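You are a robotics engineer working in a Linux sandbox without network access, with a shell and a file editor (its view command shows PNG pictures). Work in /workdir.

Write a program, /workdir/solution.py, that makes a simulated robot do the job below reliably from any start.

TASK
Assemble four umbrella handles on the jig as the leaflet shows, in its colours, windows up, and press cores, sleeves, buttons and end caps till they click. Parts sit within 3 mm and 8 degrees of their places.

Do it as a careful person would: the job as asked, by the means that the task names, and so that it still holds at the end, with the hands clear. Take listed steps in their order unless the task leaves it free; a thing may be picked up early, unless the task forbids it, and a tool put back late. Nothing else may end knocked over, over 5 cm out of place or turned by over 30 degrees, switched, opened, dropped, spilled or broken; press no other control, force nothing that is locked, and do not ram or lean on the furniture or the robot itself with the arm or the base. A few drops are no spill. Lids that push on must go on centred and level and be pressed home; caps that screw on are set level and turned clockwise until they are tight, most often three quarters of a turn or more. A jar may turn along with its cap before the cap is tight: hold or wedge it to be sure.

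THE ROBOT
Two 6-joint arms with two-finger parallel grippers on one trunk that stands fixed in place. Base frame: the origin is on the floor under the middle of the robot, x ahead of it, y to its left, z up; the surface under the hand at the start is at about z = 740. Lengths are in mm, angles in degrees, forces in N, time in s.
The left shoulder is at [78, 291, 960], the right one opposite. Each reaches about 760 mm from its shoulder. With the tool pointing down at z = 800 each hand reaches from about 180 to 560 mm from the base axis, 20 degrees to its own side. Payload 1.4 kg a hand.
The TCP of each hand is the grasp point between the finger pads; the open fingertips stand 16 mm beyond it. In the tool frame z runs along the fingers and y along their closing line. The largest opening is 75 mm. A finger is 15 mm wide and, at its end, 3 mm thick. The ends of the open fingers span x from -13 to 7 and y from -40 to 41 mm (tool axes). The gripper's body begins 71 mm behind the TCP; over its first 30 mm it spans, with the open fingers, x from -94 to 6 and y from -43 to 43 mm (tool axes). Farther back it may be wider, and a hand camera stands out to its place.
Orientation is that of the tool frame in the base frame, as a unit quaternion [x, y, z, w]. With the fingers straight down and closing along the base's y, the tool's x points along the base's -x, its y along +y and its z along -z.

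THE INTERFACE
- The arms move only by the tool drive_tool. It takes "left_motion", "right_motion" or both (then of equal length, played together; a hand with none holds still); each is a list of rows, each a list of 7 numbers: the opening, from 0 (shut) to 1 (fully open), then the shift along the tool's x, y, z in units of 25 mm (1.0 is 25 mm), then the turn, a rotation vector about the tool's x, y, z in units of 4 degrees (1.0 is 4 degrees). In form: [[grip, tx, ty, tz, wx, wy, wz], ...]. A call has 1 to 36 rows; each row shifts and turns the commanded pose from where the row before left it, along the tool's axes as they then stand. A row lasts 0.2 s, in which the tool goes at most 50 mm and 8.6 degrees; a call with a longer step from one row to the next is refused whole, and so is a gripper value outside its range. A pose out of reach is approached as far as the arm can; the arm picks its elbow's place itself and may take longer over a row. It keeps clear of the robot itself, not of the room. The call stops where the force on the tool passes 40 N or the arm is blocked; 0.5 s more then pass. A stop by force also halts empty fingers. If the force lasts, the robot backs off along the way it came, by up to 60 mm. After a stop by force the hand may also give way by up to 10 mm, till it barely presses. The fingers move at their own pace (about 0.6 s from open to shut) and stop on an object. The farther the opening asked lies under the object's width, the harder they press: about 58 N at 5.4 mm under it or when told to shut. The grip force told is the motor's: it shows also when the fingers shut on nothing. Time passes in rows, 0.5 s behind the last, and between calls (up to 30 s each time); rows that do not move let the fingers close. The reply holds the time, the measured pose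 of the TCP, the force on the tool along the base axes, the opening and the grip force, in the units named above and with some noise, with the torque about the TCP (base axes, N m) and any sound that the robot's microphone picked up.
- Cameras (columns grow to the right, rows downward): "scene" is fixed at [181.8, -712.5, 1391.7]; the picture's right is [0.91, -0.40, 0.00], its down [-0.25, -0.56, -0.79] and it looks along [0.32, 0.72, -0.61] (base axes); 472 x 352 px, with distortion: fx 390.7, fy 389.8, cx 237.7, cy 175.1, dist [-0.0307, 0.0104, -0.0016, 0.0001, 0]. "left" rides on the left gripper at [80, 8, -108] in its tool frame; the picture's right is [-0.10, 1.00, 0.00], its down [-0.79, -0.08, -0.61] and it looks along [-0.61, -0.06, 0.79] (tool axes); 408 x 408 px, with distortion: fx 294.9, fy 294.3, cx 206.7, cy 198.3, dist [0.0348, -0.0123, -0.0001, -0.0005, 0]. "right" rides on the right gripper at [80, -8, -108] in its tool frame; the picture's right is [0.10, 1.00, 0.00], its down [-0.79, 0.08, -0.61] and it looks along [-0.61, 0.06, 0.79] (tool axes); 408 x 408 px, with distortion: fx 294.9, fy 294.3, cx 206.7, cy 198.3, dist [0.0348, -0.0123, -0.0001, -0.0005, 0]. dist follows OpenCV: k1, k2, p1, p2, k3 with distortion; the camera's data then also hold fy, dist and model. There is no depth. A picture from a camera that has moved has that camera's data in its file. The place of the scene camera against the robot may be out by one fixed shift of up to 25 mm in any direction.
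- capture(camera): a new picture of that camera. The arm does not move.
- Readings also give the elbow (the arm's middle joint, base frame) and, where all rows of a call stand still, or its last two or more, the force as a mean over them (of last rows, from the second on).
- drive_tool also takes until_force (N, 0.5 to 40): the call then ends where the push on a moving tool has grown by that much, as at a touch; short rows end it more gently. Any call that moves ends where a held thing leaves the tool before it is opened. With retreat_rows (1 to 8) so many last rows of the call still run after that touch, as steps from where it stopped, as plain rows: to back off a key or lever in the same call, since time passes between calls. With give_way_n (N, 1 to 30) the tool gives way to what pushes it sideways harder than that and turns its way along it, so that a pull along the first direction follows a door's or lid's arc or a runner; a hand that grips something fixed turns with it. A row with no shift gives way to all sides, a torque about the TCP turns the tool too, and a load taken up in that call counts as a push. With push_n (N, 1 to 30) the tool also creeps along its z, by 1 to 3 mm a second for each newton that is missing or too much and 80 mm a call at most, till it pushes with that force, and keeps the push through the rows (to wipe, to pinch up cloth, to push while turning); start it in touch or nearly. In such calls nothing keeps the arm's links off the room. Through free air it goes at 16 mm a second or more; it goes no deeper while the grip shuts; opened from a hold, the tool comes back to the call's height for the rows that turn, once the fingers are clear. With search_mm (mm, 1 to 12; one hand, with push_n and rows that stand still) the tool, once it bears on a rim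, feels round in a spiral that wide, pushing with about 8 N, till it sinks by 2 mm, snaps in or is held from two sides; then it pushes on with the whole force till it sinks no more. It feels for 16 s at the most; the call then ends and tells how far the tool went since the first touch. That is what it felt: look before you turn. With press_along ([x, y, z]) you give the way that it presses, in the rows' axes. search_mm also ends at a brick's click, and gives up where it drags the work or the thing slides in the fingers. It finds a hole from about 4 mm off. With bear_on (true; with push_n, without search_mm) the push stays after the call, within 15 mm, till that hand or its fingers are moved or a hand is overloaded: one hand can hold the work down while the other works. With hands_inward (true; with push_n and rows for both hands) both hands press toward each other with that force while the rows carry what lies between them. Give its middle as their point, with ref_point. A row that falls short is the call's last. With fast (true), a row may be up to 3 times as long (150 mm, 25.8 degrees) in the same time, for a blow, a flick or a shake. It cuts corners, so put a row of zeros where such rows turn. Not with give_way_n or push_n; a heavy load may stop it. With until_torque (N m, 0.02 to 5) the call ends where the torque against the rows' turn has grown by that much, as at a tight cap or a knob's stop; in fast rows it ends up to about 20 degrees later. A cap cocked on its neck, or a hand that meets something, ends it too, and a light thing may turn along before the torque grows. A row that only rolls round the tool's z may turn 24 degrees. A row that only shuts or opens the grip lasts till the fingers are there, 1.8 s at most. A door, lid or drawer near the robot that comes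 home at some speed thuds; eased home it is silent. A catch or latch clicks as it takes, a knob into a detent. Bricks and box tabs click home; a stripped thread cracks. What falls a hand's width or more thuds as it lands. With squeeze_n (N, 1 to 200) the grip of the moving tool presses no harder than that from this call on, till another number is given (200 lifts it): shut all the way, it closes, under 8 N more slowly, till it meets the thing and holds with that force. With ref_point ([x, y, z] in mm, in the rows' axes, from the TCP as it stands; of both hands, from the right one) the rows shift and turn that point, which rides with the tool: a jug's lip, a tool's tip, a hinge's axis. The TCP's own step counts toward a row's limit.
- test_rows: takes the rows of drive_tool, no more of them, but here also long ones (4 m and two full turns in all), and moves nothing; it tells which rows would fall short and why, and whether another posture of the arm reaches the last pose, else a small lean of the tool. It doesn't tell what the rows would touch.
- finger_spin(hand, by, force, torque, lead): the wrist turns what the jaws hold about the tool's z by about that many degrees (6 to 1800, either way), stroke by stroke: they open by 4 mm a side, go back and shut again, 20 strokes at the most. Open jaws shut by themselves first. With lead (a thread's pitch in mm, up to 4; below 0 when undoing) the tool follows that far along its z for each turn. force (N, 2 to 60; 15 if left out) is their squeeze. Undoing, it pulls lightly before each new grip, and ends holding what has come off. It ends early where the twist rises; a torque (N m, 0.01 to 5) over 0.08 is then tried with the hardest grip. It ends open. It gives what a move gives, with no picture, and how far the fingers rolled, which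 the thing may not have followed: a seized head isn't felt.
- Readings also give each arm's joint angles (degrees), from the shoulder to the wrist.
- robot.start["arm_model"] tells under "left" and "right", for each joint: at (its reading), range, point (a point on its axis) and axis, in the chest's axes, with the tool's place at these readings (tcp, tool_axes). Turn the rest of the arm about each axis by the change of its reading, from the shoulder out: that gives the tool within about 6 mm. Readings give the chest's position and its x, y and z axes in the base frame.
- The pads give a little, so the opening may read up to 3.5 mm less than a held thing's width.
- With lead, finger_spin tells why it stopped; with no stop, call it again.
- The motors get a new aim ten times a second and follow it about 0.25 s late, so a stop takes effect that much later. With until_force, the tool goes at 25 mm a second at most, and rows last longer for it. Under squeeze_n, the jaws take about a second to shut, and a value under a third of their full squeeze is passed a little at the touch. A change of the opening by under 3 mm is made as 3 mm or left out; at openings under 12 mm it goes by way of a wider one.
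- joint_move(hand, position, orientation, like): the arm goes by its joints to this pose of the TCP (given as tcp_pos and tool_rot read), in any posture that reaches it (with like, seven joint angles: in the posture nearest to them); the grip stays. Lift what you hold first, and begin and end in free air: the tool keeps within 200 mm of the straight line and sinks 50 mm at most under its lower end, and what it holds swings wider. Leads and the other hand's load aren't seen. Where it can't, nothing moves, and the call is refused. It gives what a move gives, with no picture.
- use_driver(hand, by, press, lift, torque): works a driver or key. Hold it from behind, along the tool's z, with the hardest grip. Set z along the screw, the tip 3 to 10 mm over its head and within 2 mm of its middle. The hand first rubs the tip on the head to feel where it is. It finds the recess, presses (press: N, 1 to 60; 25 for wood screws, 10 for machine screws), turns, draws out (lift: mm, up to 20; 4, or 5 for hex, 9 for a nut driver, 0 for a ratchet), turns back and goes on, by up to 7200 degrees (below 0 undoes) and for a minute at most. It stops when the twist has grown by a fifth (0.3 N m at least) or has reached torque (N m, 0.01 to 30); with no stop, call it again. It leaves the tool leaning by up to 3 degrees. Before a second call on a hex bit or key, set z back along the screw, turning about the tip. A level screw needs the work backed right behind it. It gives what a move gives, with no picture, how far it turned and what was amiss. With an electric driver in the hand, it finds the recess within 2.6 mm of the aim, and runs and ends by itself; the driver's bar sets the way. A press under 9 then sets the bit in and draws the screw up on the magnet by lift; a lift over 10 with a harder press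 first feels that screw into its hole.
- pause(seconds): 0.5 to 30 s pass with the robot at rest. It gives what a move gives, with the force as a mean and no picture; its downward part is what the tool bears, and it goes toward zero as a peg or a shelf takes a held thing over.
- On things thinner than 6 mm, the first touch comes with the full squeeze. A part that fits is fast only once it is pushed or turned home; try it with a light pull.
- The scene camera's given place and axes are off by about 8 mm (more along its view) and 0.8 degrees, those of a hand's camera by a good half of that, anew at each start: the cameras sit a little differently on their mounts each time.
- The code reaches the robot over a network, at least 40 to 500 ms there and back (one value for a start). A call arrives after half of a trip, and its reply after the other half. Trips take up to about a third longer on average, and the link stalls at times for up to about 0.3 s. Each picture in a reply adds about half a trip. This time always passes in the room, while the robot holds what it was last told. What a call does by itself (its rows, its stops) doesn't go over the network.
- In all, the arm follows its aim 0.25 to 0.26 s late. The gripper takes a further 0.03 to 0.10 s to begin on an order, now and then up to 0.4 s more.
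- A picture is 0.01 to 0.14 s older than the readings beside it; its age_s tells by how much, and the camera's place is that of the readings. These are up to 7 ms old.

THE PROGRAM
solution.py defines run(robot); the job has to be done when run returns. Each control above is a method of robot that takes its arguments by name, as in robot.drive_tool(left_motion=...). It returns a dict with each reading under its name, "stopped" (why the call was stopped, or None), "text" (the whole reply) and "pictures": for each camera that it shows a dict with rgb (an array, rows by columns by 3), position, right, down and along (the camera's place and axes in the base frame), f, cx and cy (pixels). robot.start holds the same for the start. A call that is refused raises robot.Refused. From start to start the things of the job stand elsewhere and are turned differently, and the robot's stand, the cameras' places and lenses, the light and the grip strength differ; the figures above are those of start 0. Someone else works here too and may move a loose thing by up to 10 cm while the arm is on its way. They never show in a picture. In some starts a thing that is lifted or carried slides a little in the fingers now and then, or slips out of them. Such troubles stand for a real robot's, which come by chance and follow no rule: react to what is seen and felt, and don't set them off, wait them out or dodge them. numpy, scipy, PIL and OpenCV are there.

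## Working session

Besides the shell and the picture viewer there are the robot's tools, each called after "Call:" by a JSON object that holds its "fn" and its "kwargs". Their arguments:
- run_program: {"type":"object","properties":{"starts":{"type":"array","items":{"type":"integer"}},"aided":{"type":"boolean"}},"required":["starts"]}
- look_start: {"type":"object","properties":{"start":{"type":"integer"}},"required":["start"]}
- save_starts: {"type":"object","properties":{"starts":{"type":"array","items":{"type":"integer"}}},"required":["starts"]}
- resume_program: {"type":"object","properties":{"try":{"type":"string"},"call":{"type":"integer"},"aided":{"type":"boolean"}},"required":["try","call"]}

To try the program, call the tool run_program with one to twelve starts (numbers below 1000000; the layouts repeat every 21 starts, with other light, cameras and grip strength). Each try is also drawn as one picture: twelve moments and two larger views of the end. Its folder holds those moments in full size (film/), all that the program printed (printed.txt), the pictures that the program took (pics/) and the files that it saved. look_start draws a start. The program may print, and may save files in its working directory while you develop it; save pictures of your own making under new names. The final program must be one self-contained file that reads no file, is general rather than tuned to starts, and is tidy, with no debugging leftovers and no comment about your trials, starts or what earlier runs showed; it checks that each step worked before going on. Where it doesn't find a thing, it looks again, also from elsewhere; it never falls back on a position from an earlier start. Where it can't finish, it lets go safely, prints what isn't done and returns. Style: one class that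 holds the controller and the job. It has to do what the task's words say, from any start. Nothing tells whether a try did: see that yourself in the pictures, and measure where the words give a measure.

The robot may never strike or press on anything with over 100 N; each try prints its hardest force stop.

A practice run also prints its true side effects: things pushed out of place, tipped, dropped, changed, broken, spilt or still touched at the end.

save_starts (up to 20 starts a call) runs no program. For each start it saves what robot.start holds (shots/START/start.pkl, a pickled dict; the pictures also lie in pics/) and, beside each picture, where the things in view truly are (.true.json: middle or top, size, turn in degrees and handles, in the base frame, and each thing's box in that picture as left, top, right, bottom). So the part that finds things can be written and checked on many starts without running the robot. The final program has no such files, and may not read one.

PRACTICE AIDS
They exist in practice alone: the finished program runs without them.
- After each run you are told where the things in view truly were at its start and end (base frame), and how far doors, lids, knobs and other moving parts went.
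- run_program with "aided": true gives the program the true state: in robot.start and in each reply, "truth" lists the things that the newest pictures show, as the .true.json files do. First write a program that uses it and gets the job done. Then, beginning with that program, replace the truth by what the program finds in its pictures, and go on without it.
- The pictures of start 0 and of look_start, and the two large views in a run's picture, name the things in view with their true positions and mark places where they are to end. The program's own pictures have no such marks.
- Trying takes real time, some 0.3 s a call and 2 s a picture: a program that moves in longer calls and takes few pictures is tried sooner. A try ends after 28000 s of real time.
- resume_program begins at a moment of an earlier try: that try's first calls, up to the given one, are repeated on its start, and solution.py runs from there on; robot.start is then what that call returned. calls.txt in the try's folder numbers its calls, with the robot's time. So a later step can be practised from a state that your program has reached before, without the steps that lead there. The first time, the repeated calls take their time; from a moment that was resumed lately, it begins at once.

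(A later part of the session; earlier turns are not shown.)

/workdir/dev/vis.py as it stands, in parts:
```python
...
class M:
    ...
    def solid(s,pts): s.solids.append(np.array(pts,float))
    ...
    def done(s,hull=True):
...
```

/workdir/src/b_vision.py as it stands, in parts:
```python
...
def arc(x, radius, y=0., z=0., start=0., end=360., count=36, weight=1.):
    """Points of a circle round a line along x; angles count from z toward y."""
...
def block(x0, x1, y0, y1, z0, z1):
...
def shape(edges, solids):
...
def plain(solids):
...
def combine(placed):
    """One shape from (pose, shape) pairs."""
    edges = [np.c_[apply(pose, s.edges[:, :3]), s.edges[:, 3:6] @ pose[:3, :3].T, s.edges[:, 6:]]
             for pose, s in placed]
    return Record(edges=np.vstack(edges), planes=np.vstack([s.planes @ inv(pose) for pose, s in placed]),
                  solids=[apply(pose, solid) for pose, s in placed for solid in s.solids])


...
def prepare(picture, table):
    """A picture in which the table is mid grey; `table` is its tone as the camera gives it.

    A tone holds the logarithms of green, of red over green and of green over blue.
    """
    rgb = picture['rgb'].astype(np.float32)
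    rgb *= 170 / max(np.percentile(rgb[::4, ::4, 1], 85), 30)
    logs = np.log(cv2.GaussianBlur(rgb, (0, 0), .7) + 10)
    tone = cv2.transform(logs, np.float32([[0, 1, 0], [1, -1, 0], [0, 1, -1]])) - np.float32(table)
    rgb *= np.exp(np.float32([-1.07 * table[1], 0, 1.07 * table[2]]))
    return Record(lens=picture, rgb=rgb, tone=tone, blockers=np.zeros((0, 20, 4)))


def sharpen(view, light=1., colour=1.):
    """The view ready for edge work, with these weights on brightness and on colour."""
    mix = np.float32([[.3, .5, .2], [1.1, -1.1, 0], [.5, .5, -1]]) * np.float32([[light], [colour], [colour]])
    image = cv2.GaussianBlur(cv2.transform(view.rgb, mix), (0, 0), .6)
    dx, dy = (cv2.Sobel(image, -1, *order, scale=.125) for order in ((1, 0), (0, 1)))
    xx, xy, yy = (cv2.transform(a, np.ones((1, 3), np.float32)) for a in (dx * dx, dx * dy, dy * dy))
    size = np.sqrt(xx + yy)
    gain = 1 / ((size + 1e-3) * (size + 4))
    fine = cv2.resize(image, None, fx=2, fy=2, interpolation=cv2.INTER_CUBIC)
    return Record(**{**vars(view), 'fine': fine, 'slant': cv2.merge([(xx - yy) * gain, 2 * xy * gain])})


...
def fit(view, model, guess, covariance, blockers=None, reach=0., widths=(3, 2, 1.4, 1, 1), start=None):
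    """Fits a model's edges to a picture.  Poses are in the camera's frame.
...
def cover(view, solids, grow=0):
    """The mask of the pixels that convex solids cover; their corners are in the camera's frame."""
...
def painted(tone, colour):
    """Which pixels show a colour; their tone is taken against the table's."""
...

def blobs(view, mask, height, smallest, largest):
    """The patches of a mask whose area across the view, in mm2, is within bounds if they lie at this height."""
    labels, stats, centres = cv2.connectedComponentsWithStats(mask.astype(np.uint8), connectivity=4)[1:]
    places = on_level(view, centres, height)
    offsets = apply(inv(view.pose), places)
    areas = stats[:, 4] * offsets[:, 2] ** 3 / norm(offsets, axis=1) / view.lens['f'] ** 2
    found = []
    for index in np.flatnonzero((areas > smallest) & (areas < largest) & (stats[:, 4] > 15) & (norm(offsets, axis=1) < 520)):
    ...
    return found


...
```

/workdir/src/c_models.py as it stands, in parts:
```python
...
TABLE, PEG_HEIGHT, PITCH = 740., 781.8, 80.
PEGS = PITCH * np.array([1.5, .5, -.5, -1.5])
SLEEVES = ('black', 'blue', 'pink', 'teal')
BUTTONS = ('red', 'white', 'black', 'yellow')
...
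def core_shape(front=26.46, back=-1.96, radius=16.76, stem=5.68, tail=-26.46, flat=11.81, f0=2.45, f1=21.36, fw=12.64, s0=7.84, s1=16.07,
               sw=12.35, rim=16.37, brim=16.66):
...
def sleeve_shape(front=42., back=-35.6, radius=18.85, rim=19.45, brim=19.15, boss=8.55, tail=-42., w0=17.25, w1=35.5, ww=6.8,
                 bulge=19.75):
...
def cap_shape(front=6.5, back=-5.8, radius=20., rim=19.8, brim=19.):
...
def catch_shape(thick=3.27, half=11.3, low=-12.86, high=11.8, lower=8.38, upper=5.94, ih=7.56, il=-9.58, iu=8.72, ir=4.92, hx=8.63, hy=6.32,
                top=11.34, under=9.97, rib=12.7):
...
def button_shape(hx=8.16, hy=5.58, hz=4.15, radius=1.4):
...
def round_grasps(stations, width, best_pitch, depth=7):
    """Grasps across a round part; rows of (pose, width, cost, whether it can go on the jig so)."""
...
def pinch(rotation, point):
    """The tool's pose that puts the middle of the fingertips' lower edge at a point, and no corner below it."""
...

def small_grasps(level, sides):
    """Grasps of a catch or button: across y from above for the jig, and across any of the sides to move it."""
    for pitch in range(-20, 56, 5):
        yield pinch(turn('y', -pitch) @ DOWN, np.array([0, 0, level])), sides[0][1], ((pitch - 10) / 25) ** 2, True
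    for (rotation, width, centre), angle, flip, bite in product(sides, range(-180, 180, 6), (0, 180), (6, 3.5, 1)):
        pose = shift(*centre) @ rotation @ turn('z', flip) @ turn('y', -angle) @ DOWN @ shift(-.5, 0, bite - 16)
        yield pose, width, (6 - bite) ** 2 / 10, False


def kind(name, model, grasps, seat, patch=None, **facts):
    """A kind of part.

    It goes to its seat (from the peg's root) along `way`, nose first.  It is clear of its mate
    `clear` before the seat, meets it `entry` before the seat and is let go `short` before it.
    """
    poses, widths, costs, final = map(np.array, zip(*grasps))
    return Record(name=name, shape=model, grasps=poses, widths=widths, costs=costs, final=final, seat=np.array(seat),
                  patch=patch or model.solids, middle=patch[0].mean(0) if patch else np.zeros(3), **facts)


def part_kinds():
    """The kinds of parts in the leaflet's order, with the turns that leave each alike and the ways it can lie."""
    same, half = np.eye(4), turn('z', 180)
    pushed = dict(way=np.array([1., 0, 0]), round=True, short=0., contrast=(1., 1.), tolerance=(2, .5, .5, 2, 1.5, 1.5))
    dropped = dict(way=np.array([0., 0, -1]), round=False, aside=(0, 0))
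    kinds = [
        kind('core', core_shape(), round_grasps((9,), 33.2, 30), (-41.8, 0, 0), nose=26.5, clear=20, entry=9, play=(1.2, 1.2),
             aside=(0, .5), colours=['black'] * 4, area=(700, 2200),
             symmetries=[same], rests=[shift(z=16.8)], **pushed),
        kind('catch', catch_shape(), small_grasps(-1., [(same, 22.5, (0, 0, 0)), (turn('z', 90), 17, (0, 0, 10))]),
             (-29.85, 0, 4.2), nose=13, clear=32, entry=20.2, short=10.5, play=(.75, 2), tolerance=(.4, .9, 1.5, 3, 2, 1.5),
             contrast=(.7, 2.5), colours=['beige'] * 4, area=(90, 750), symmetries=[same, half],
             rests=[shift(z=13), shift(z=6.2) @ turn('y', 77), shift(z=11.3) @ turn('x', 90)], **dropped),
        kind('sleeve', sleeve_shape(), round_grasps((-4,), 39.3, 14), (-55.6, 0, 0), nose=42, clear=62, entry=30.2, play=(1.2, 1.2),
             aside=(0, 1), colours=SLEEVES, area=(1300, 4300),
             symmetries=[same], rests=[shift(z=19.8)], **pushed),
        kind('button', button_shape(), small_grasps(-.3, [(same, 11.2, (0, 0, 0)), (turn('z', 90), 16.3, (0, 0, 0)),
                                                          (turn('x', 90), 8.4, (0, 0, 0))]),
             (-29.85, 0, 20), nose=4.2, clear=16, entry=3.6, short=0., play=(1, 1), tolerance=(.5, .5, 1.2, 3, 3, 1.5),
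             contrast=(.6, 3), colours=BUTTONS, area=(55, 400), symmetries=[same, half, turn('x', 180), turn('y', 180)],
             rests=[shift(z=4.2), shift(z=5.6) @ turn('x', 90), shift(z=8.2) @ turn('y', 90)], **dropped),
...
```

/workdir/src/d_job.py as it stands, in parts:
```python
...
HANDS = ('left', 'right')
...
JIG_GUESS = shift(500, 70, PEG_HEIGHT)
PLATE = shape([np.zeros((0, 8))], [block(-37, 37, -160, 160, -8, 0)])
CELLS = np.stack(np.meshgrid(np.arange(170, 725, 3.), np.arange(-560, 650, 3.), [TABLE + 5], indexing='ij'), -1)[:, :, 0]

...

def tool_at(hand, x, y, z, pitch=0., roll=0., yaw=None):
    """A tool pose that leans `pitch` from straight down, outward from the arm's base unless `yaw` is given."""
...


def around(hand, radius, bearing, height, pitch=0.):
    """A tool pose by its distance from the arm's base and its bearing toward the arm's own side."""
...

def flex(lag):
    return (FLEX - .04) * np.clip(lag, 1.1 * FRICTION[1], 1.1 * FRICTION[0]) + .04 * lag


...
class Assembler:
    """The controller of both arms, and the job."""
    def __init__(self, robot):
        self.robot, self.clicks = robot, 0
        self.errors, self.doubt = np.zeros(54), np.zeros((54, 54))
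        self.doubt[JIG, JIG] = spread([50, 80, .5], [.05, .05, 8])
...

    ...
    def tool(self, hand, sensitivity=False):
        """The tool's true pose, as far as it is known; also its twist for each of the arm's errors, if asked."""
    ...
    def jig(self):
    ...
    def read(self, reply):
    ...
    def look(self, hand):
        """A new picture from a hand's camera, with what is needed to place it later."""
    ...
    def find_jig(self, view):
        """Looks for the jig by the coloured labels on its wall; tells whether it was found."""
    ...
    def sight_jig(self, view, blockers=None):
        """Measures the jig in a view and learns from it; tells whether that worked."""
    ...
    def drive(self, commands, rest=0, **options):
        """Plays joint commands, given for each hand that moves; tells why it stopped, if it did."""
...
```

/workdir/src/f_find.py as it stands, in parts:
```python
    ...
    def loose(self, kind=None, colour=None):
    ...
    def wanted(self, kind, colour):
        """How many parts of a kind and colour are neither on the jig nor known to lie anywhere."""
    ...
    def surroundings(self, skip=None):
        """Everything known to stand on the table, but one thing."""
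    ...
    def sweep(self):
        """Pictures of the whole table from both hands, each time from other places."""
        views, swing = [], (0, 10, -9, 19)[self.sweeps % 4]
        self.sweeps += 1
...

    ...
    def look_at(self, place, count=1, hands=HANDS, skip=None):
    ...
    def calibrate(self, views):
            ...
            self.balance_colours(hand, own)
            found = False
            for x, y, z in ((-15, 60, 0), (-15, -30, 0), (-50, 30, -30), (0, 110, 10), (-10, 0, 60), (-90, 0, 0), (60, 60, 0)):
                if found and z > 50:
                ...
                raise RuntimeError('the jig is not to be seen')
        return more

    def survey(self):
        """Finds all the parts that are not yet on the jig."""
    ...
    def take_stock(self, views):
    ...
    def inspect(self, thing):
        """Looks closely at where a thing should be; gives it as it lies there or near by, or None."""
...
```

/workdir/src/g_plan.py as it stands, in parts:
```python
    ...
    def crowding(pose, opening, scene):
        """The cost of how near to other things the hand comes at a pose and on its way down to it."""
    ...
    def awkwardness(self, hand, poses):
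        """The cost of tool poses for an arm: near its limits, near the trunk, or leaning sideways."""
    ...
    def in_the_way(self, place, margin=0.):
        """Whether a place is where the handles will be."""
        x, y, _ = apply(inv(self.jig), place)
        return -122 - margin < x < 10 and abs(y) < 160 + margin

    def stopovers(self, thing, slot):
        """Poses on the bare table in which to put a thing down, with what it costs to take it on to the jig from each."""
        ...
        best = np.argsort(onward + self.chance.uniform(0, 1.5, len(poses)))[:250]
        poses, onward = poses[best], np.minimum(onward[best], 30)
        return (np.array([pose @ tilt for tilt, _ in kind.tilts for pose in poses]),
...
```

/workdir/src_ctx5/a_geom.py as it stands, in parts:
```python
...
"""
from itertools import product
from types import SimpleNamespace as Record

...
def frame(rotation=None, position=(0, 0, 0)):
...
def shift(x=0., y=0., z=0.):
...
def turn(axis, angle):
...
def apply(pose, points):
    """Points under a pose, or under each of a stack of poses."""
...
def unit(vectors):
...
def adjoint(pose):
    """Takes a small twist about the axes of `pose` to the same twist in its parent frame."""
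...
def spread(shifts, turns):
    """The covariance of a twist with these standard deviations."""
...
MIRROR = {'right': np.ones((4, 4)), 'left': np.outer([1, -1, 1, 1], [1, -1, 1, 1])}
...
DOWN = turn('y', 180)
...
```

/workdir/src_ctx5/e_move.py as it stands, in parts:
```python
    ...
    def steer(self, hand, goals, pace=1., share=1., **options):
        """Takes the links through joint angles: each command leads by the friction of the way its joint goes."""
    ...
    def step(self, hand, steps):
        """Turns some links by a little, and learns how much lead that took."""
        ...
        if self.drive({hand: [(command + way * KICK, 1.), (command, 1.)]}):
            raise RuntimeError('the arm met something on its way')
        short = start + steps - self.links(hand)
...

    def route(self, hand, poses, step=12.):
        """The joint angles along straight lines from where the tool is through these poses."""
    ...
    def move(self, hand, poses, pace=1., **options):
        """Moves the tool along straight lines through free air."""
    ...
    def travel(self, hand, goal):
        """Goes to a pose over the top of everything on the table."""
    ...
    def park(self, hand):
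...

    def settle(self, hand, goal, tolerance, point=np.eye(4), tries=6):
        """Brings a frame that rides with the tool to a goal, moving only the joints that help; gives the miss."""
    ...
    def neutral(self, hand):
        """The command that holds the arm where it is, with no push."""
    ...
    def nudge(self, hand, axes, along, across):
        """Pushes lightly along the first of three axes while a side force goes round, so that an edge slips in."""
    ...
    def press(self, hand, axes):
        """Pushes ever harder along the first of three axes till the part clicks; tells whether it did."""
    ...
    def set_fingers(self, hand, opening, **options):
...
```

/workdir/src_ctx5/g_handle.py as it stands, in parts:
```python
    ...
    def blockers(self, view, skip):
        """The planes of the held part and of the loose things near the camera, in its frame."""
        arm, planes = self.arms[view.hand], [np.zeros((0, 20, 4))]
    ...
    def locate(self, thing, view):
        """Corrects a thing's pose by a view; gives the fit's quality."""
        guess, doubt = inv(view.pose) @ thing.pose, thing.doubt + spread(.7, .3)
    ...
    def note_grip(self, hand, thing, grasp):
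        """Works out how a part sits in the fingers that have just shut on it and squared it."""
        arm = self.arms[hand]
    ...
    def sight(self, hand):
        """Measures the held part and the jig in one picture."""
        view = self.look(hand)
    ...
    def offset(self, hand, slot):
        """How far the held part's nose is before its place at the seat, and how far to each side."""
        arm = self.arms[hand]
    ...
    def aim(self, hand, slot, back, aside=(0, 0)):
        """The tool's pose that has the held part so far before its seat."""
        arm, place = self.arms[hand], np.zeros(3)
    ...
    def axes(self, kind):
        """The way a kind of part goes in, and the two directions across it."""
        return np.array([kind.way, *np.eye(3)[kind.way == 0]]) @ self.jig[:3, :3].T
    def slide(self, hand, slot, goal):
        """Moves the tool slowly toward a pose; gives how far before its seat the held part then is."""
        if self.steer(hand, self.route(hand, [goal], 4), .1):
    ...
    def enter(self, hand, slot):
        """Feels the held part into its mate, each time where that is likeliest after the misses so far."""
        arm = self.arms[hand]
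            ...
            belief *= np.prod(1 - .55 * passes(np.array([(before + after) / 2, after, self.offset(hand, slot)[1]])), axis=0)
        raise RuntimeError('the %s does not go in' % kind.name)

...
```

```bash
cd /workdir && python - <<'E'
s=open('src/b_vision.py').read()
s=s.replace('''    return Record(edges=np.vstack(edges), planes=np.vstack([s.planes @ inv(pose) for pose, s in placed]),
                  solids=[apply(pose, solid) for pose, s in placed for solid in s.solids])''','''    solids = [apply(pose, solid) for pose, s in placed for solid in s.solids]
    return Record(edges=np.vstack(edges), planes=np.vstack([s.planes @ inv(pose) for pose, s in placed]), solids=solids,
                  bounds=np.array([(solid.min(0), solid.max(0)) for solid in solids]))''')
s=s.replace("return Record(lens=picture, rgb=rgb, tone=tone,","return Record(lens=picture, rgb=np.uint16(rgb + .5), tone=tone,")
s=s.replace("cv2.transform(view.rgb, mix)","cv2.transform(np.float32(view.rgb), mix)")
open('src/b_vision.py','w').write(s)

s=open('src/c_models.py').read()
i=s.index('def small_grasps(')
s=s[:i]+'''def small_grasps(level, sides):
    """Grasps of a catch or button: across y from above for the jig, and across any of the sides to move it."""
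    for pitch in range(-20, 56, 5):
        yield pinch(turn('y', -pitch) @ DOWN, np.array([0, 0, level])), sides[0][1], ((pitch - 10) / 25) ** 2, True
    for (base, width, cost), angle, flip, bite in product(sides, range(-180, 180, 6), (0, 180), (6, 3.5, 1)):
        pose = base @ turn('z', flip) @ turn('y', -angle) @ DOWN @ shift(-.5, 0, bite - 16)
        yield pose, width, cost + (6 - bite) ** 2 / 10, False


def kind(name, model, grasps, seat, rests, tilts=(), leaning=(), patch=None, **facts):
    """A kind of part.

    It goes to its seat (from the peg's root) along `way`, nose first.  It is clear of its mate
    `clear` before the seat, meets it `entry` before the seat and is let go `short` before it.
    It lies turned by one of `rests`, or `leaning` on a rail; let go at one of `tilts`, it rights itself.
    """
    def grounded(turns):
        return [shift(z=-apply(rotation, np.vstack(model.solids))[:, 2].min()) @ rotation for rotation in turns]

    poses, widths, costs, final = map(np.array, zip(*grasps))
    return Record(name=name, shape=model, grasps=poses, widths=widths, costs=costs, final=final, seat=np.array(seat),
                  rests=grounded([np.eye(4), *rests]), leaning=grounded(leaning), tilts=grounded([np.eye(4), *tilts]),
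                  patch=patch or model.solids, middle=patch[0].mean(0) if patch else np.zeros(3), **facts)


def part_kinds():
    """The kinds of parts in the leaflet's order."""
    same, half = np.eye(4), turn('z', 180)
    pushed = dict(way=np.array([1., 0, 0]), round=True, short=0., contrast=(1., 1.), play=(1.2, 1.2), rests=[],
                  tolerance=(2, .5, .5, 2, 1.5, 1.5))
    dropped = dict(way=np.array([0., 0, -1]), round=False, aside=(0, 0), lift=0.)
    catch_sides = [(same, 22.5, 0), (shift(z=10) @ turn('z', 90), 17.2, 0)]
    button_sides = [(same, 11.2, 0), (turn('z', 90), 16.3, 0), (turn('x', 90), 8.4, 0)]
    button_sides += [(turn('z', side * angle), width, 4) for angle, width in ((20, 15.3), (40, 17.9), (62, 18.6)) for side in (-1, 1)]
    kinds = [
        kind('core', core_shape(), round_grasps((9,), 33.2, 30), (-41.8, 0, 0), nose=26.5, clear=20, entry=9, aside=(0, .5), lift=0.,
             colours=['black'] * 4, area=(700, 2200), symmetries=[same], **pushed),
        kind('catch', catch_shape(), small_grasps(-1., catch_sides), (-29.85, 0, 4.2), nose=13, clear=32, entry=21.3, short=10.5,
             play=(.75, 2), tolerance=(.4, .9, 1.5, 3, 2, 1.5), contrast=(.7, 2.5), colours=['beige'] * 4, area=(90, 750),
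             symmetries=[same, half], rests=[turn('y', 77), turn('x', 90)],
             tilts=[turn(axis, side * angle) for axis, angle in (('x', 15), ('y', 6)) for side in (-1, 1)], **dropped),
        kind('sleeve', sleeve_shape(), round_grasps((-4,), 39.3, 14), (-55.6, 0, 0), nose=42, clear=62, entry=30.2, aside=(0, 1.4),
             lift=1.2, colours=SLEEVES, area=(1300, 4300), symmetries=[same], **pushed),
        kind('button', button_shape(), small_grasps(-.3, button_sides), (-29.5, 0, 21), nose=4.2, clear=16, entry=2.8, short=0.,
             play=(1, 1), tolerance=(.5, .5, 1.2, 3, 3, 1.5), contrast=(.6, 3), colours=BUTTONS, area=(55, 400),
             symmetries=[same, half, turn('x', 180), turn('y', 180)], rests=[turn('x', 90), turn('y', 90)],
             leaning=[turn('x', 40), turn('y', 25), turn('y', 50)],
             tilts=[turn(axis, side * 22) for axis in 'xy' for side in (-1, 1)], **dropped),
        kind('cap', cap_shape(), round_grasps((-.5,), 40, 30), (-97.8, 0, 0), nose=6.5, clear=20, entry=6.5, aside=(0, .75), lift=0.,
             colours=['white'] * 4, area=(130, 800), symmetries=[turn('x', roll) for roll in range(-30, 31, 10)],
             patch=[np.vstack([arc(x, 20, start=-52, end=52, count=7)[:, :3] for x in (-4, 6)])], **pushed)]
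    return {entry.name: entry for entry in kinds}


'''
open('src/c_models.py','w').write(s)

s=open('src/d_job.py').read()
s=s.replace("PLATE = shape([np.zeros((0, 8))], [block(-37, 37, -160, 160, -8, 0)])\n",'''PLATE = plain([block(-74, 0, -160, 160, -42, -33.8)])
SWEEP = ((230, -28, 930, -12, 0), (230, 15, 930, -12, 0), (230, 50, 930, -12, 0), (370, 38, 940, 0, 0), (470, 26, 950, 18, 0),
         (470, 4, 950, 18, 0), (370, 8, 940, 0, 0), (370, -22, 940, 0, 0), (470, -18, 950, 18, 0), (435, -20, 885, 0, 90),
         (330, 0, 930, 0, 0))
OUTLOOKS = [turn('z', yaw) @ turn('y', -pitch) @ DOWN @ turn('z', roll)
            for yaw in range(-90, 91, 15) for pitch in range(-25, 46, 10) for roll in range(-90, 91, 45)]
''')
i=s.index('def tool_at('); j=s.index('def flex(')
s=s[:i]+'''def around(hand, radius, bearing, height, pitch=0., roll=0.):
    """A tool pose by its distance from the arm's base, its bearing toward the arm's own side and its lean outward."""
    pose = shift(60, -300, height) @ turn('z', -bearing) @ shift(radius) @ turn('y', -pitch) @ DOWN @ turn('z', -roll)
    return pose * MIRROR[hand]


'''+s[j:]
s=s.replace('''        self.robot, self.clicks = robot, 0
''','''        self.robot, self.clicks, self.sweeps, self.chance = robot, 0, 0, np.random.default_rng(0)
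        self.blanks, self.failures = [], []
''')
open('src/d_job.py','w').write(s)

s=open('src/e_move.py').read()
s=s.replace('''    def settle(self''','''    def make_room(self, hand):
        self.park(HANDS[hand == 'left'])

    def settle(self''')
open('src/e_move.py','w').write(s)

s=open('src/f_find.py').read()
s=s.replace("(0, 10, -9, 19)","(0, 10, -4, 17)")
i=s.index("            found = False\n"); j=s.index("        return more")
s=s[:i]+'''            sights = 0
            for x, y in ((-15, 60), (-15, -20), (-60, 20), (50, 60), (-15, 130), (-100, 60)):
                for view in self.look_at(apply(self.jig, (x, side * y, 0)), 2, [hand]) if sights < 4 else []:
                    sights += self.sight_jig(view) if sights else self.find_jig(view)
                    more.append(view)
            if not sights and not any(self.find_jig(view) for view in own[::-1]):
                raise RuntimeError('the jig is not to be seen')
'''+s[j:]
open('src/f_find.py','w').write(s)

s=open('src/g_plan.py').read()
s=s.replace("return -122 - margin < x < 10 and abs(y) < 160 + margin","return -122 - margin < x < 140 and abs(y) < 160 + margin")
i=s.index("        poses, onward = poses[best]")
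s=s[:i]+'''        poses, onward = poses[best] @ inv(kind.rests[0]), np.minimum(onward[best], 30)
        return np.vstack([poses @ tilt for tilt in kind.tilts]), np.concatenate([onward] + [onward + 3] * (len(kind.tilts) - 1))
'''
open('src/g_plan.py','w').write(s)
E
rm src/g_handle.py
cat > src/h_handle.py <<'E'

    # ------------------------------------------------------------------------------ taking and putting down

    def blockers(self, view, skip=None):
        """The planes of the held part and of the loose things near the camera, in its frame."""
        arm, planes = self.arms[view.hand], [np.zeros((0, 20, 4))]
        for thing in self.loose():
            pose = inv(arm.camera) @ arm.grip if thing is arm.held else inv(view.pose) @ thing.pose
            if thing is not skip and norm(pose[:3, 3]) < 260:
                planes.append(thing.kind.shape.planes @ inv(pose))
        return np.vstack(planes)

    def locate(self, thing, view):
        """Corrects a thing's pose by a view; gives the fit's quality."""
        guess, doubt = inv(view.pose) @ thing.pose, thing.doubt + spread(.7, .3)
        reach = min(30, 2.5 * np.sqrt(np.trace(doubt[:3, :3])) * view.lens['f'] / guess[2, 3])
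        result = fit(sharpen(view, *thing.kind.contrast), thing.kind.shape, guess, doubt, self.blockers(view, thing), reach)
        thing.pose, thing.doubt = view.pose @ result.pose, inv(inv(doubt) + result.information / 4)
        return result.quality

    def note_grip(self, hand, thing, grasp):
        """Works out how a part sits in the fingers that have just shut on it and squared it."""
        arm = self.arms[hand]
        grip = inv(self.tool(hand)) @ thing.pose
        if thing.kind.round:
            axis = grip[:3, 0]
            correction = np.cross(axis, unit(axis * (1, 0, 1)))
            turns = np.diag([.7, 1., .7]) ** 2 + 9 * np.outer(axis, axis)
        else:
            correction = np.cross(grip[:3, :3] @ grasp[:3, 1], (0, 1, 0))
            turns = np.diag([.8, 1.5, .8]) ** 2
        grip[:3, :3] = cv2.Rodrigues(correction)[0] @ grip[:3, :3]
        grip[1, 3] = inv(grasp)[1, 3]
        doubt, back = spread([1.2, .35, 1.2], 0), adjoint(frame(grip[:3, :3].T))
        doubt[3:, 3:] = turns
        arm.held, arm.grip, arm.grip_quality = thing, grip, .6
        arm.first_grip, arm.grip_doubt = grip, back @ doubt @ back.T

    def check_grip(self, view):
        """Corrects where the held part sits in the fingers, also after a slide."""
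        arm = self.arms[view.hand]
        if arm.gap < 4:
            raise RuntimeError('the %s has slipped out of the fingers' % arm.held.kind.name)
        kind, guess = arm.held.kind, inv(arm.camera) @ arm.first_grip
        sharp = sharpen(view, *kind.contrast)
        result = fit(sharp, kind.shape, guess, arm.grip_doubt, widths=(2.5, 2, 1.4, 1, 1), start=inv(arm.camera) @ arm.grip)
        if result.quality < .8 * arm.grip_quality:
            back = adjoint(frame(arm.grip[:3, :3].T))
            slid = fit(sharp, kind.shape, guess, back @ spread([3, .5, 3], [1.5, 7, 1.5]) @ back.T + 4 * arm.grip_doubt,
                       reach=16, widths=(4, 3, 2, 1.4, 1, 1))
            shares = [coloured(view, option.pose, kind.patch, arm.held.colour) for option in (result, slid)]
            if slid.quality > result.quality + .12 and shares[1] > shares[0] - .02:
                result, arm.first_grip = slid, arm.camera @ slid.pose
                arm.grip_doubt = arm.grip_doubt + spread(.5, .5)
        arm.grip, arm.grip_quality = arm.camera @ result.pose, (arm.grip_quality + result.quality) / 2
        return result.quality

    def pick(self, thing, plan, exact):
        """Takes a part; for an exact grasp the fingers have to find it as wide as it should be."""
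        hand, arm, back = plan.hand, self.arms[plan.hand], adjoint(inv(plan.symmetry))
        thing.pose, thing.doubt = plan.start, back @ thing.doubt @ back.T
        self.failures.append(plan.start @ plan.grasp)
        self.make_room(hand)
        arm.opening = min(75, plan.width + 30)
        self.travel(hand, shift(z=55) @ thing.pose @ plan.grasp)
        qualities = []
        for height, opening, pace in ((26, arm.opening, .4), (2, plan.opening, .2)):
            qualities.append(self.locate(thing, self.look(hand)))
            if max(qualities) < .3:
                raise RuntimeError('the %s is not where it was seen' % thing.kind.name)
            arm.opening = opening
            self.move(hand, [shift(z=height) @ thing.pose @ plan.grasp], pace)
        self.locate(thing, self.look(hand))
        if self.settle(hand, thing.pose @ plan.grasp, (1.2, 1, .8, 2.5, 2.5, 2.5)) > 5:
            raise RuntimeError('the fingers do not get round the ' + thing.kind.name)
        gap = self.set_fingers(hand, 0)
        if gap < 4 or exact and not -3.5 < gap - plan.width < 1.2:
            self.set_fingers(hand, plan.opening)
            raise RuntimeError('the fingers missed the ' + thing.kind.name)
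        self.note_grip(hand, thing, plan.grasp)
        self.move(hand, [shift(z=35) @ self.tool(hand)], .3)
        self.check_grip(self.look(hand))
        self.failures.pop()

    def let_go(self, hand):
        """Opens the fingers a little and lifts them off the part."""
        arm = self.arms[hand]
        thing, arm.held = arm.held, None
        thing.pose = self.tool(hand) @ arm.grip
        self.drive({hand: [(self.neutral(hand), 1.)]})
        self.set_fingers(hand, arm.gap + 9)
        arm.opening += 8 * thing.kind.round
        self.move(hand, [shift(z=30) @ self.tool(hand)], .3)

    def put_down(self, hand, targets, extra):
        """Puts the held part down at the best of some poses, or else where it came from."""
        arm = self.arms[hand]
        scene, poses = self.surroundings(arm.held), np.vstack([targets, [arm.held.pose]]) @ inv(arm.grip)
        costs = np.r_[self.awkwardness(hand, poses[:-1]) + extra, 50]
        goal = poses[min(np.argsort(costs)[:15], key=lambda i: costs[i] + min(self.crowding(poses[i], arm.gap + 9, scene), 15))]
        self.travel(hand, shift(z=20) @ goal)
        self.move(hand, [shift(z=6) @ goal], .2)
        self.settle(hand, shift(z=5) @ goal, (3, 3, 3, 3, 3, 4), tries=2)
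        self.move(hand, [shift(z=-4) @ goal], .1)
        self.let_go(hand)

    # ------------------------------------------------------------------------------ fitting

    def sight(self, hand):
        """Measures the held part and the jig in one picture."""
        view = self.look(hand)
        self.check_grip(view)
        self.sight_jig(view, self.blockers(view))

    def offset(self, hand, slot):
        """How far the held part's nose is before its place at the seat, and how far to each side."""
        arm = self.arms[hand]
        kind = arm.held.kind
        nose = apply(inv(self.seat(kind, slot)) @ self.tool(hand) @ arm.grip, kind.way * kind.nose) - kind.way * kind.nose
        return -nose @ kind.way, nose[kind.way == 0]

    def aim(self, hand, slot, back, aside=(0, 0)):
        """The tool's pose that has the held part so far before its seat."""
        arm, place = self.arms[hand], np.zeros(3)
        place[arm.held.kind.way == 0] = aside
        return self.seat(arm.held.kind, slot, back) @ shift(*place) @ inv(arm.grip)

    def axes(self, kind):
        """The way a kind of part goes in, and the two directions across it."""
        return np.array([kind.way, *np.eye(3)[kind.way == 0]]) @ self.jig[:3, :3].T

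    def slide(self, hand, slot, goal):
        """Moves the tool slowly toward a pose; gives how far before its seat the held part then is."""
        if self.steer(hand, self.route(hand, [goal], 4), .1):
            raise RuntimeError('the arm met something on its way')
        return self.offset(hand, slot)[0]

    def tap(self, hand, slot):
        """Moves the held part straight on till a little beyond where it meets its mate."""
        kind = self.arms[hand].held.kind
        length = self.offset(hand, slot)[0] - kind.entry + 5
        return self.slide(hand, slot, shift(*self.axes(kind)[0] * length) @ self.tool(hand))

    def note_touch(self, hand, excess):
        """The held part touched so much sooner than expected, so it sits that much farther along the camera's line of sight."""
        arm = self.arms[hand]
        sight, way = (arm.grip - arm.camera)[:3, 3], self.axes(arm.held.kind)[0] @ self.tool(hand)[:3, :3]
        arm.first_grip = arm.grip = shift(*sight * np.clip(excess, -3, 3) / (sight @ way)) @ arm.grip
        arm.grip_doubt = spread(.15, .7)

    def enter(self, hand, slot, belief):
        """Feels the held part into its mate, each time where that is likeliest after the misses so far."""
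        arm = self.arms[hand]
        kind = arm.held.kind

        def passes(aside):
            return 1 / (1 + (norm((ASIDES - aside[..., None, :]) / kind.play, axis=-1) / .9) ** 6)

        nose, inside = shift(*kind.way * kind.nose), kind.entry - min(3.2, .65 * kind.entry)
        for attempt in range(12):
            aside = ASIDES[np.argmax(passes(ASIDES) @ belief)]
            self.move(hand, [self.aim(hand, slot, kind.entry + 3, aside)], .2)
            for _ in range(1 + (attempt == 0)):
                if attempt % 3 == 0:
                    self.sight(hand)
                self.settle(hand, self.aim(hand, slot, kind.entry + 2, aside) @ arm.grip @ nose, kind.tolerance, arm.grip @ nose, 3)
            places = [self.offset(hand, slot)[1]]
            left = self.tap(hand, slot)
            places.append(self.offset(hand, slot)[1])
            if left > inside or kind.name == 'button':
                self.nudge(hand, self.axes(kind), 2.2, 1.3)
            places = np.array([np.mean(places, axis=0), places[1], self.offset(hand, slot)[1]])
            belief *= np.prod(1 - .55 * passes(places), axis=0)
            if self.offset(hand, slot)[0] < inside:
                return aside
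            if kind.name == 'catch' and attempt == 0:
                self.note_touch(hand, .7 * (left - kind.entry))
        raise RuntimeError('the %s does not go in' % kind.name)

    def advance(self, hand, slot, aside):
        """Slides the held part on as far as it goes, a sleeve riding high over the catch; tells whether it is at its seat."""
        kind, left, stalls = self.arms[hand].held.kind, self.offset(hand, slot)[0], 0
        while left > kind.short + 2.5 and stalls < 5:
            place = aside + np.array([.8 * (0, 0, 1, -1, 0)[stalls], kind.lift * (1 + .6 * stalls) * (left > 11)])
            before, left = left, self.slide(hand, slot, self.aim(hand, slot, max(left - 8, kind.short - 2), place))
            if left > max(before - 2, kind.short + 2.5):
                self.nudge(hand, self.axes(kind), 2.5 + .5 * stalls, 1.5 + 1.5 * stalls)
                left = self.offset(hand, slot)[0]
            if left > max(before - 1.5, kind.short + 2.5):
                stalls += 1
                if kind.lift and left > 6:
                    left = min(left, self.slide(hand, slot, self.aim(hand, slot, left + 3, place + (0, 1))))
        return left < kind.short + 5

    def mount(self, hand, slot):
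        """Puts the held part in its place and presses it till it clicks; a catch is dropped in."""
        thing = self.arms[hand].held
        kind, clicks = thing.kind, self.clicks
        self.travel(hand, shift(z=12) @ self.aim(hand, slot, kind.clear))
        self.sight(hand)
        if kind.round:
            self.move(hand, [self.aim(hand, slot, kind.clear)], .3)
        self.move(hand, [self.aim(hand, slot, kind.entry + 9, (-12 * (kind.name == 'button'), 0))], .25)
        self.sight(hand)
        if kind.name == 'button':
            self.move(hand, [self.aim(hand, slot, kind.entry + 3, (-12, 0))], .2)
            self.note_touch(hand, self.tap(hand, slot) - kind.entry)
            self.slide(hand, slot, shift(z=4) @ self.tool(hand))
        belief = (1 + ((ASIDES - kind.aside) ** 2).sum(1) / 2) ** -2.5
        for _ in range(3):
            if self.advance(hand, slot, self.enter(hand, slot, belief)):
                if kind.name == 'catch' or self.clicks > clicks or self.press(hand, self.axes(kind)):
                    break
        else:
            raise RuntimeError('the %s does not go home' % kind.name)
        thing.slot = None if kind.name == 'catch' else slot
        self.let_go(hand)
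        if kind.name == 'catch':
            self.check_catch(hand, thing, slot)

    def check_catch(self, hand, thing, slot):
        """Looks whether a catch has dropped to its seat, and taps it down if it stands too high."""
        for _ in range(3):
            view, seat = self.look(hand), self.seat(thing.kind, slot)
            self.sight_jig(view, thing.kind.shape.planes @ inv(inv(view.pose) @ seat))
            sharp, core = sharpen(view, *thing.kind.contrast), self.work.planes @ inv(inv(view.pose) @ self.jig)
            result = max((fit(sharp, thing.kind.shape, inv(view.pose) @ self.seat(thing.kind, slot, height), spread([.5, .7, 1.5], 2), core)
                          for height in (0, 3, 6, 9, 12)), key=lambda result: result.quality)
            height = apply(inv(self.seat(thing.kind, slot)), (view.pose @ result.pose)[:3, 3])[2]
            if coloured(view, result.pose, thing.kind.patch[-1:], 'beige') < .25:
                raise RuntimeError('the catch is not in its slot')
            if height < 2.5:
                thing.slot = slot
                return
            self.set_fingers(hand, 0)
            rotation = frame(self.tool(hand)[:3, :3])
            for above, pace in ((height + 17, .25), (10, .1), (42, .3)):
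                self.move(hand, [pinch(rotation, apply(seat, (0, 0, above)))], pace)
            self.set_fingers(hand, 40)
        raise RuntimeError('the catch does not go down')
E
cat > src/i_job.py <<'E'

    # ------------------------------------------------------------------------------ the job

    def shift_aside(self, thing, slot, direct=None):
        """Puts a thing upright on the bare table, unless taking it straight to the jig is easier; tells whether it did."""
        targets, extra = self.stopovers(thing, slot)
        plan = self.plan(thing, targets, extra)
        if direct and (plan is None or direct.cost < plan.cost + 4):
            return False
        if plan is None:
            raise RuntimeError('no hand can take the ' + thing.kind.name)
        self.pick(thing, plan, False)
        self.put_down(plan.hand, targets, extra)
        return True

    def recover(self):
        """Puts down what a hand holds, and lifts both hands clear."""
        for hand, arm in self.arms.items():
            if arm.held and (arm.held.slot is not None or self.set_fingers(hand, 0) < 4):
                arm.held.pose, arm.held = frame(None, np.r_[self.tool(hand)[:2, 3], TABLE + 10]), None
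            if arm.held:
                slot = min(range(4), key=lambda slot: norm(self.offset(hand, slot)[1]))
                left, aside = self.offset(hand, slot)
                if left < arm.held.kind.clear and norm(aside) < 15:
                    self.move(hand, [self.aim(hand, slot, arm.held.kind.clear, aside)], .2)
                self.put_down(hand, *self.stopovers(arm.held, slot))
            self.move(hand, [self.above(hand, self.tool(hand))], .4)

    def persist(self, step, tries):
        """Repeats a step till it reports that it is done, recovering after each trouble; tells whether it got done."""
        for _ in range(tries):
            try:
                if step():
                    return True
            except (RuntimeError, self.robot.Refused) as trouble:
                print('Trying again:', trouble)
                for _ in range(3):
                    with suppress(RuntimeError, self.robot.Refused):
                        self.recover()
                        break
                else:
                    raise
        return False

    def find_all(self):
        self.survey()
        for thing in self.loose():
            if thing.score < .6:
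                self.inspect(thing)
        return not any(self.wanted(kind, colour) for kind in self.kinds.values() for colour in kind.colours)

    def clear_jig(self):
        """Moves away the catches and buttons that the handles would cover or screen."""
        for thing in self.loose('catch') + self.loose('button'):
            if self.in_the_way(thing.pose[:3, 3]):
                thing = self.inspect(thing)
                if thing and self.in_the_way(thing.pose[:3, 3]):
                    nearest = np.argmin(np.abs(PEGS - apply(inv(self.jig), thing.pose[:3, 3])[1]))
                    self.shift_aside(thing, nearest if thing.kind.name == 'catch' else BUTTONS.index(thing.colour))
        return not any(self.in_the_way(thing.pose[:3, 3]) for thing in self.loose('catch') + self.loose('button'))

    def fitted(self, kind, slot):
        return any(thing.kind is kind and thing.slot == slot for thing in self.things)

    def fit_part(self, kind, slot):
        """One go at getting a part onto the jig; tells whether it is there."""
        if self.fitted(kind, slot):
            return True
        if not self.loose(kind.name, kind.colours[slot]):
            self.survey()
        target = self.seat(kind, slot, kind.short)[None]

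        def effort(thing):
            plan = self.plan(thing, target, final=True)
            return plan.cost if plan else 50 + norm((thing.pose - target[0])[:3, 3])

        things = self.loose(kind.name, kind.colours[slot])
        thing = self.inspect(min(things, key=effort)) if things else None
        if thing:
            plan = self.plan(thing, target, final=True)
            if plan and plan.cost < 4 or not self.shift_aside(thing, slot, plan):
                self.pick(thing, plan, True)
                self.mount(plan.hand, slot)
        return self.fitted(kind, slot)

    def assemble(self):
        """Does each step of the leaflet for all four handles before the next, and says what is left undone."""
        slots = list(range(4))
        try:
            self.persist(self.find_all, 3)
            for kind in self.kinds.values():
                if kind.name in ('core', 'sleeve'):
                    self.persist(self.clear_jig, 8)
                for slot in slots[:]:
                    if self.persist(partial(self.fit_part, kind, slot), 10):
                        model = plain(kind.shape.solids) if kind.name == 'catch' else kind.shape
                        self.work = combine([(np.eye(4), self.work), (shift(y=PEGS[slot]) @ shift(*kind.seat), model)])
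                    else:
                        slots.remove(slot)
            for hand in HANDS:
                self.persist(lambda: self.park(hand) or True, 2)
        except (RuntimeError, self.robot.Refused) as trouble:
            print('Stopped:', trouble)
        missing = ['%s of handle %d' % (kind.name, slot + 1) for kind in self.kinds.values() for slot in range(4) if not self.fitted(kind, slot)]
        print('Not done: ' + ', '.join(missing) if missing else 'All four handles are assembled.')


def run(robot):
    Assembler(robot).assemble()
E
python - <<'E'
s=open('/workdir/src/a_geom.py').read()
s=s.replace("from itertools import product\n","from contextlib import suppress\nfrom functools import partial\nfrom itertools import product\n")
open('/workdir/src/a_geom.py','w').write(s)
s=open('/workdir/src/b_vision.py').read()
s=s.replace('''def blobs(view''','''def coloured(view, pose, solids, colour):
    """The share of what can be seen of solids that shows a colour; their pose is in the camera's frame."""
    mask = cover(view, [apply(pose, solid) for solid in solids]) & view.free
    return (painted(view.tone[mask], colour).sum() + .5) / (mask.sum() + 1)


def blobs(view''')
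open('/workdir/src/b_vision.py','w').write(s)
s=open('/workdir/src/d_job.py').read()
s=s.replace("OUTLOOKS =","ASIDES = np.array(list(product(np.arange(-4, 4.1, .25), repeat=2)))\nOUTLOOKS =")
open('/workdir/src/d_job.py','w').write(s)
E
python build.py; cat > tmp/p1.py <<'E'
from v1 import *
from sv import *
def tilt(P): return np.degrees(np.arccos(abs(P[2,2])))
def desc(p): return '-' if p is None else '%s%.1f'%(p.hand[0],p.cost)
for s in map(int,sys.argv[1:]):
    A,V,T=survey(s); t0=time.time(); A.take_stock(V); del V; out=[]
    def stage(th,slot,direct=None):
        tg,ex=A.stopovers(th,slot); p=A.plan(th,tg,ex)
        if direct and (p is None or direct.cost<p.cost+4): return ''
        out.append('<%s%s@%d,%d,t%d:%s>'%(th.colour[:3],th.kind.name[0].upper(),*th.pose[:2,3],tilt(th.pose),desc(p)))
        if p: th.pose=shift(*p.target[:2,3],TABLE)@turn('z',np.degrees(np.arctan2(p.target[1,0],p.target[0,0])))@th.kind.rests[0]
        return 'ok' if p else 'fail'
    for th in A.loose('catch')+A.loose('button'):
        if A.in_the_way(th.pose[:3,3]): stage(th,np.argmin(np.abs(PEGS-apply(inv(A.jig),th.pose[:3,3])[1])) if th.kind.name=='catch' else BUTTONS.index(th.colour))
    for kind in A.kinds.values():
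        out.append('|'+kind.name[:3])
        for slot in range(4):
            tg=A.seat(kind,slot,kind.short)[None]; L=A.loose(kind.name,kind.colours[slot])
            if not L: out.append('NONE'); continue
            P=[A.plan(th,tg,final=True) for th in L]; k=np.argmin([p.cost if p else 50+norm((th.pose-tg[0])[:3,3]) for p,th in zip(P,L)]); th,p=L[k],P[k]
            if not(p and p.cost<4) and stage(th,slot,p): p=A.plan(th,tg,final=True)
            out.append(desc(p).replace('-','FAIL')); th.slot=slot; A.work=combine([(np.eye(4),A.work),(shift(y=PEGS[slot])@shift(*kind.seat),kind.shape)])
    print(s,' '.join(out),'%.0fs'%(time.time()-t0),flush=True)
E
(python tmp/p1.py 0 1 2 3 4 5 6 7 8 9 > tmp/o1.txt 2>&1 &  python tmp/p1.py 10 11 12 13 14 15 16 17 18 19 > tmp/o2.txt 2>&1; wait); cat tmp/o1.txt tmp/o2.txt
```

```text
0 <beiC@613,10,t1:l1.0> <beiC@494,3,t0:r0.0> <yelB@428,55,t0:l3.9> |cor l0.5 r1.5 r0.1 r0.7 |cat l0.0 l0.0 l0.0 r0.6 |sle l0.0 l0.0 l0.0 l0.6 |but <redB@411,-326,t3:r5.8> l0.0 l0.0 l1.5 r0.1 |cap l0.0 l0.0 l0.0 l0.0 22s
1 <redB@582,21,t1:-> |cor l1.1 l2.3 r0.9 r0.6 |cat l0.0 l0.0 r1.0 r0.7 |sle l0.0 l0.0 l0.0 l0.0 |but <redB@582,21,t1:-> FAIL <whiB@291,-246,t0:r3.2> l0.0 <blaB@491,285,t88:-> FAIL r0.3 |cap l0.0 l0.0 l0.0 l0.3 22s
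2 |cor l0.0 l1.7 r0.9 r1.5 |cat l0.0 l0.0 l0.4 r0.2 |sle l0.1 l0.0 l0.0 l0.0 |but <redB@451,-151,t89:r5.9> l0.0 <whiB@420,-352,t1:r4.0> l0.0 l0.1 r0.2 |cap l0.0 l0.0 l0.0 l0.0 15s
3 <beiC@375,-122,t1:r0.0> <redB@440,-93,t4:-> <whiB@522,-132,t1:r5.0> |cor l1.5 r6.3 r1.3 r1.7 |cat l0.0 r0.2 r0.0 r0.0 |sle l0.8 l0.4 l1.0 r1.2 |but <redB@440,-93,t4:-> FAIL l0.0 <blaB@205,-326,t1:r5.6> r0.0 r0.0 |cap l0.0 l0.0 l0.0 l0.0 33s
4 <blaB@506,-65,t2:-> |cor l2.4 <blaC@311,-221,t4:-> FAIL r1.0 r1.4 |cat l0.0 l0.0 r0.1 r0.0 |sle l0.0 l0.1 l0.3 l0.9 |but r6.7 <whiB@274,-405,t0:r3.2> l0.0 <blaB@506,-65,t2:-> FAIL <yelB@454,-268,t2:r7.8> r0.0 |cap l0.0 l0.0 l0.0 l0.0 33s
5 |cor l0.7 r2.4 r1.5 r2.5 |cat l0.0 l0.2 r0.0 r0.1 |sle l0.0 <bluS@361,435,t0:l0.0> l0.0 l0.0 l1.3 |but <redB@472,-403,t3:r7.7> l0.0 l0.2 <blaB@251,-262,t0:r3.3> r0.0 r0.8 |cap l0.0 l0.0 l0.0 l0.0 17s
6 |cor l1.1 r1.6 r1.7 r1.6 |cat l0.0 l1.3 <beiC@608,-212,t3:r0.0> l0.0 r0.2 |sle l0.8 l0.4 l0.4 l3.6 |but <redB@208,-201,t1:r4.7> l0.0 l4.8 <blaB@256,-6,t0:l3.6> l0.0 r2.9 |cap l0.0 l0.0 l0.0 l0.0 13s
7 <beiC@357,43,t1:r0.0> |cor <blaC@274,-145,t2:-> FAIL <blaC@281,-206,t1:-> FAIL <blaC@290,-269,t2:-> FAIL NONE |cat l0.0 l0.0 r0.2 r0.0 |sle l0.2 l0.7 l0.4 l0.1 |but l2.0 <whiB@319,-90,t1:r4.2> l0.0 l0.1 r0.0 |cap l0.0 l0.0 l0.0 l0.0 21s
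8 <beiC@477,-79,t0:l0.0> <beiC@580,-6,t1:l0.2> |cor l2.3 r1.0 r2.5 r2.7 |cat l0.0 l0.0 r0.2 r0.0 |sle l0.0 l0.0 l0.0 l0.8 |but <redB@522,-186,t0:r5.3> l0.0 <whiB@427,-149,t89:r8.7> l0.0 r0.7 r0.1 |cap l0.0 l0.0 l0.0 l0.0 25s
9 |cor l2.5 l2.8 r4.6 r2.0 |cat l0.0 l0.3 <beiC@595,-195,t1:r0.0> l0.0 <beiC@473,-265,t89:-> FAIL |sle l0.1 l0.2 l0.1 l0.2 |but <redB@459,-417,t4:r4.2> l0.0 <whiB@346,-328,t88:r5.9> l0.0 <blaB@269,-415,t1:r2.6> l0.0 r0.5 |cap l0.0 l0.0 l0.0 l0.0 29s
10 <beiC@550,-3,t3:-> |cor <blaC@353,-152,t2:-> FAIL r3.0 r1.7 r1.5 |cat l0.0 l0.2 <beiC@550,-3,t3:-> FAIL <beiC@266,-114,t1:r0.0> r0.0 |sle l0.1 l0.1 l0.1 l2.1 |but <redB@441,-398,t2:r3.3> l0.0 <whiB@400,-180,t2:r10.2> l0.0 r0.4 r3.6 |cap l0.0 l0.0 l0.0 l0.0 23s
11 <yelB@482,-79,t1:r6.2> |cor <blaC@389,-133,t1:-> FAIL r1.0 r0.1 r1.5 |cat l0.0 l0.2 l2.8 r1.8 |sle l0.0 l0.0 l0.0 l0.7 |but <redB@565,-368,t89:-> FAIL <whiB@628,-336,t2:-> FAIL l1.7 r0.4 |cap l0.0 l0.0 l0.0 l0.0 20s
12 <whiB@449,168,t0:l2.7> <blaB@479,-32,t1:r8.4> |cor l0.3 r0.5 r0.4 l0.7 |cat r2.6 r0.6 r0.1 r0.1 |sle l0.0 l0.0 l0.0 l0.6 |but <redB@288,-425,t2:r3.1> l0.0 l0.0 r0.2 r2.5 |cap l0.0 l0.0 l0.0 l0.0 24s
13 <beiC@378,-78,t4:r0.0> <beiC@448,58,t3:l1.3> <yelB@443,140,t0:l7.8> |cor l0.0 r3.3 r0.7 <blaC@321,-237,t0:r0.8> r0.0 |cat l0.0 l0.0 r0.0 r2.2 |sle l0.8 l0.7 l0.5 l1.5 |but <redB@287,-416,t1:r2.7> l0.0 l0.4 r0.0 r0.0 |cap l0.0 l0.0 l0.0 l0.0 21s
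14 <beiC@584,-29,t0:r2.1> |cor l0.0 r0.8 r0.8 r0.9 |cat l0.0 r2.0 r0.4 <beiC@272,-196,t1:r0.0> r0.0 |sle l0.0 l0.0 l0.0 l0.0 |but <redB@523,-243,t87:r10.5> l0.0 <whiB@275,-381,t2:r4.8> l0.0 r0.6 <yelB@376,-104,t88:r6.8> r0.0 |cap l0.0 l0.0 l0.0 l0.0 19s
15 <whiB@502,-28,t0:l13.0> <blaB@505,212,t2:-> |cor l1.2 l2.0 r1.8 r3.1 |cat l0.0 r3.3 <beiC@265,-280,t1:r0.0> l0.0 r3.5 |sle l0.0 l0.0 l0.0 l0.1 |but <redB@528,-244,t0:r3.1> l0.0 l0.0 <blaB@505,212,t2:-> FAIL r0.9 |cap l0.0 l0.0 l0.0 l0.0 35s
16 <beiC@482,6,t0:l0.2> <redB@576,-73,t2:-> <whiB@417,2,t3:l2.8> |cor l0.1 r0.4 r0.5 r1.4 |cat l0.0 l0.0 <beiC@645,-196,t2:r0.2> r0.2 <beiC@249,-307,t2:r0.0> r0.0 |sle l0.0 l0.1 l0.3 l0.6 |but <redB@576,-73,t2:-> FAIL l0.0 r0.5 r3.2 |cap l0.0 l0.0 l0.0 l0.0 22s
17 <blaB@414,114,t0:l2.7> <yelB@566,-101,t89:-> |cor r7.6 r1.4 r1.2 r1.2 |cat l0.0 l0.0 r0.1 <beiC@688,-381,t3:r0.0> r0.0 |sle l0.0 l0.0 l0.0 l2.1 |but <redB@477,-342,t26:r4.3> l0.0 r1.2 r0.0 <yelB@566,-101,t89:-> FAIL |cap l0.0 l0.0 l0.0 l0.0 32s
18 <beiC@506,11,t2:-> <yelB@555,-62,t88:-> |cor l1.1 l1.8 r1.0 r1.0 |cat l0.0 l0.0 r0.2 <beiC@506,11,t2:-> FAIL |sle l0.1 l0.1 l0.1 l1.6 |but <redB@291,-276,t0:r2.6> l0.0 r1.5 r1.5 <yelB@555,-62,t88:-> FAIL |cap l0.0 l0.0 l0.0 l0.0 30s
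19 <beiC@487,117,t89:-> <blaB@456,36,t1:r3.4> |cor l1.1 l1.8 <blaC@353,-223,t2:-> FAIL r1.5 |cat l0.0 <beiC@487,117,t89:-> FAIL r1.0 <beiC@441,-167,t89:r5.7> r0.2 |sle l0.0 l0.0 l0.0 l0.0 |but l0.6 <whiB@377,-370,t4:r3.1> l0.0 l0.0 r1.9 |cap l0.0 l0.0 l0.0 l0.0 29s
```

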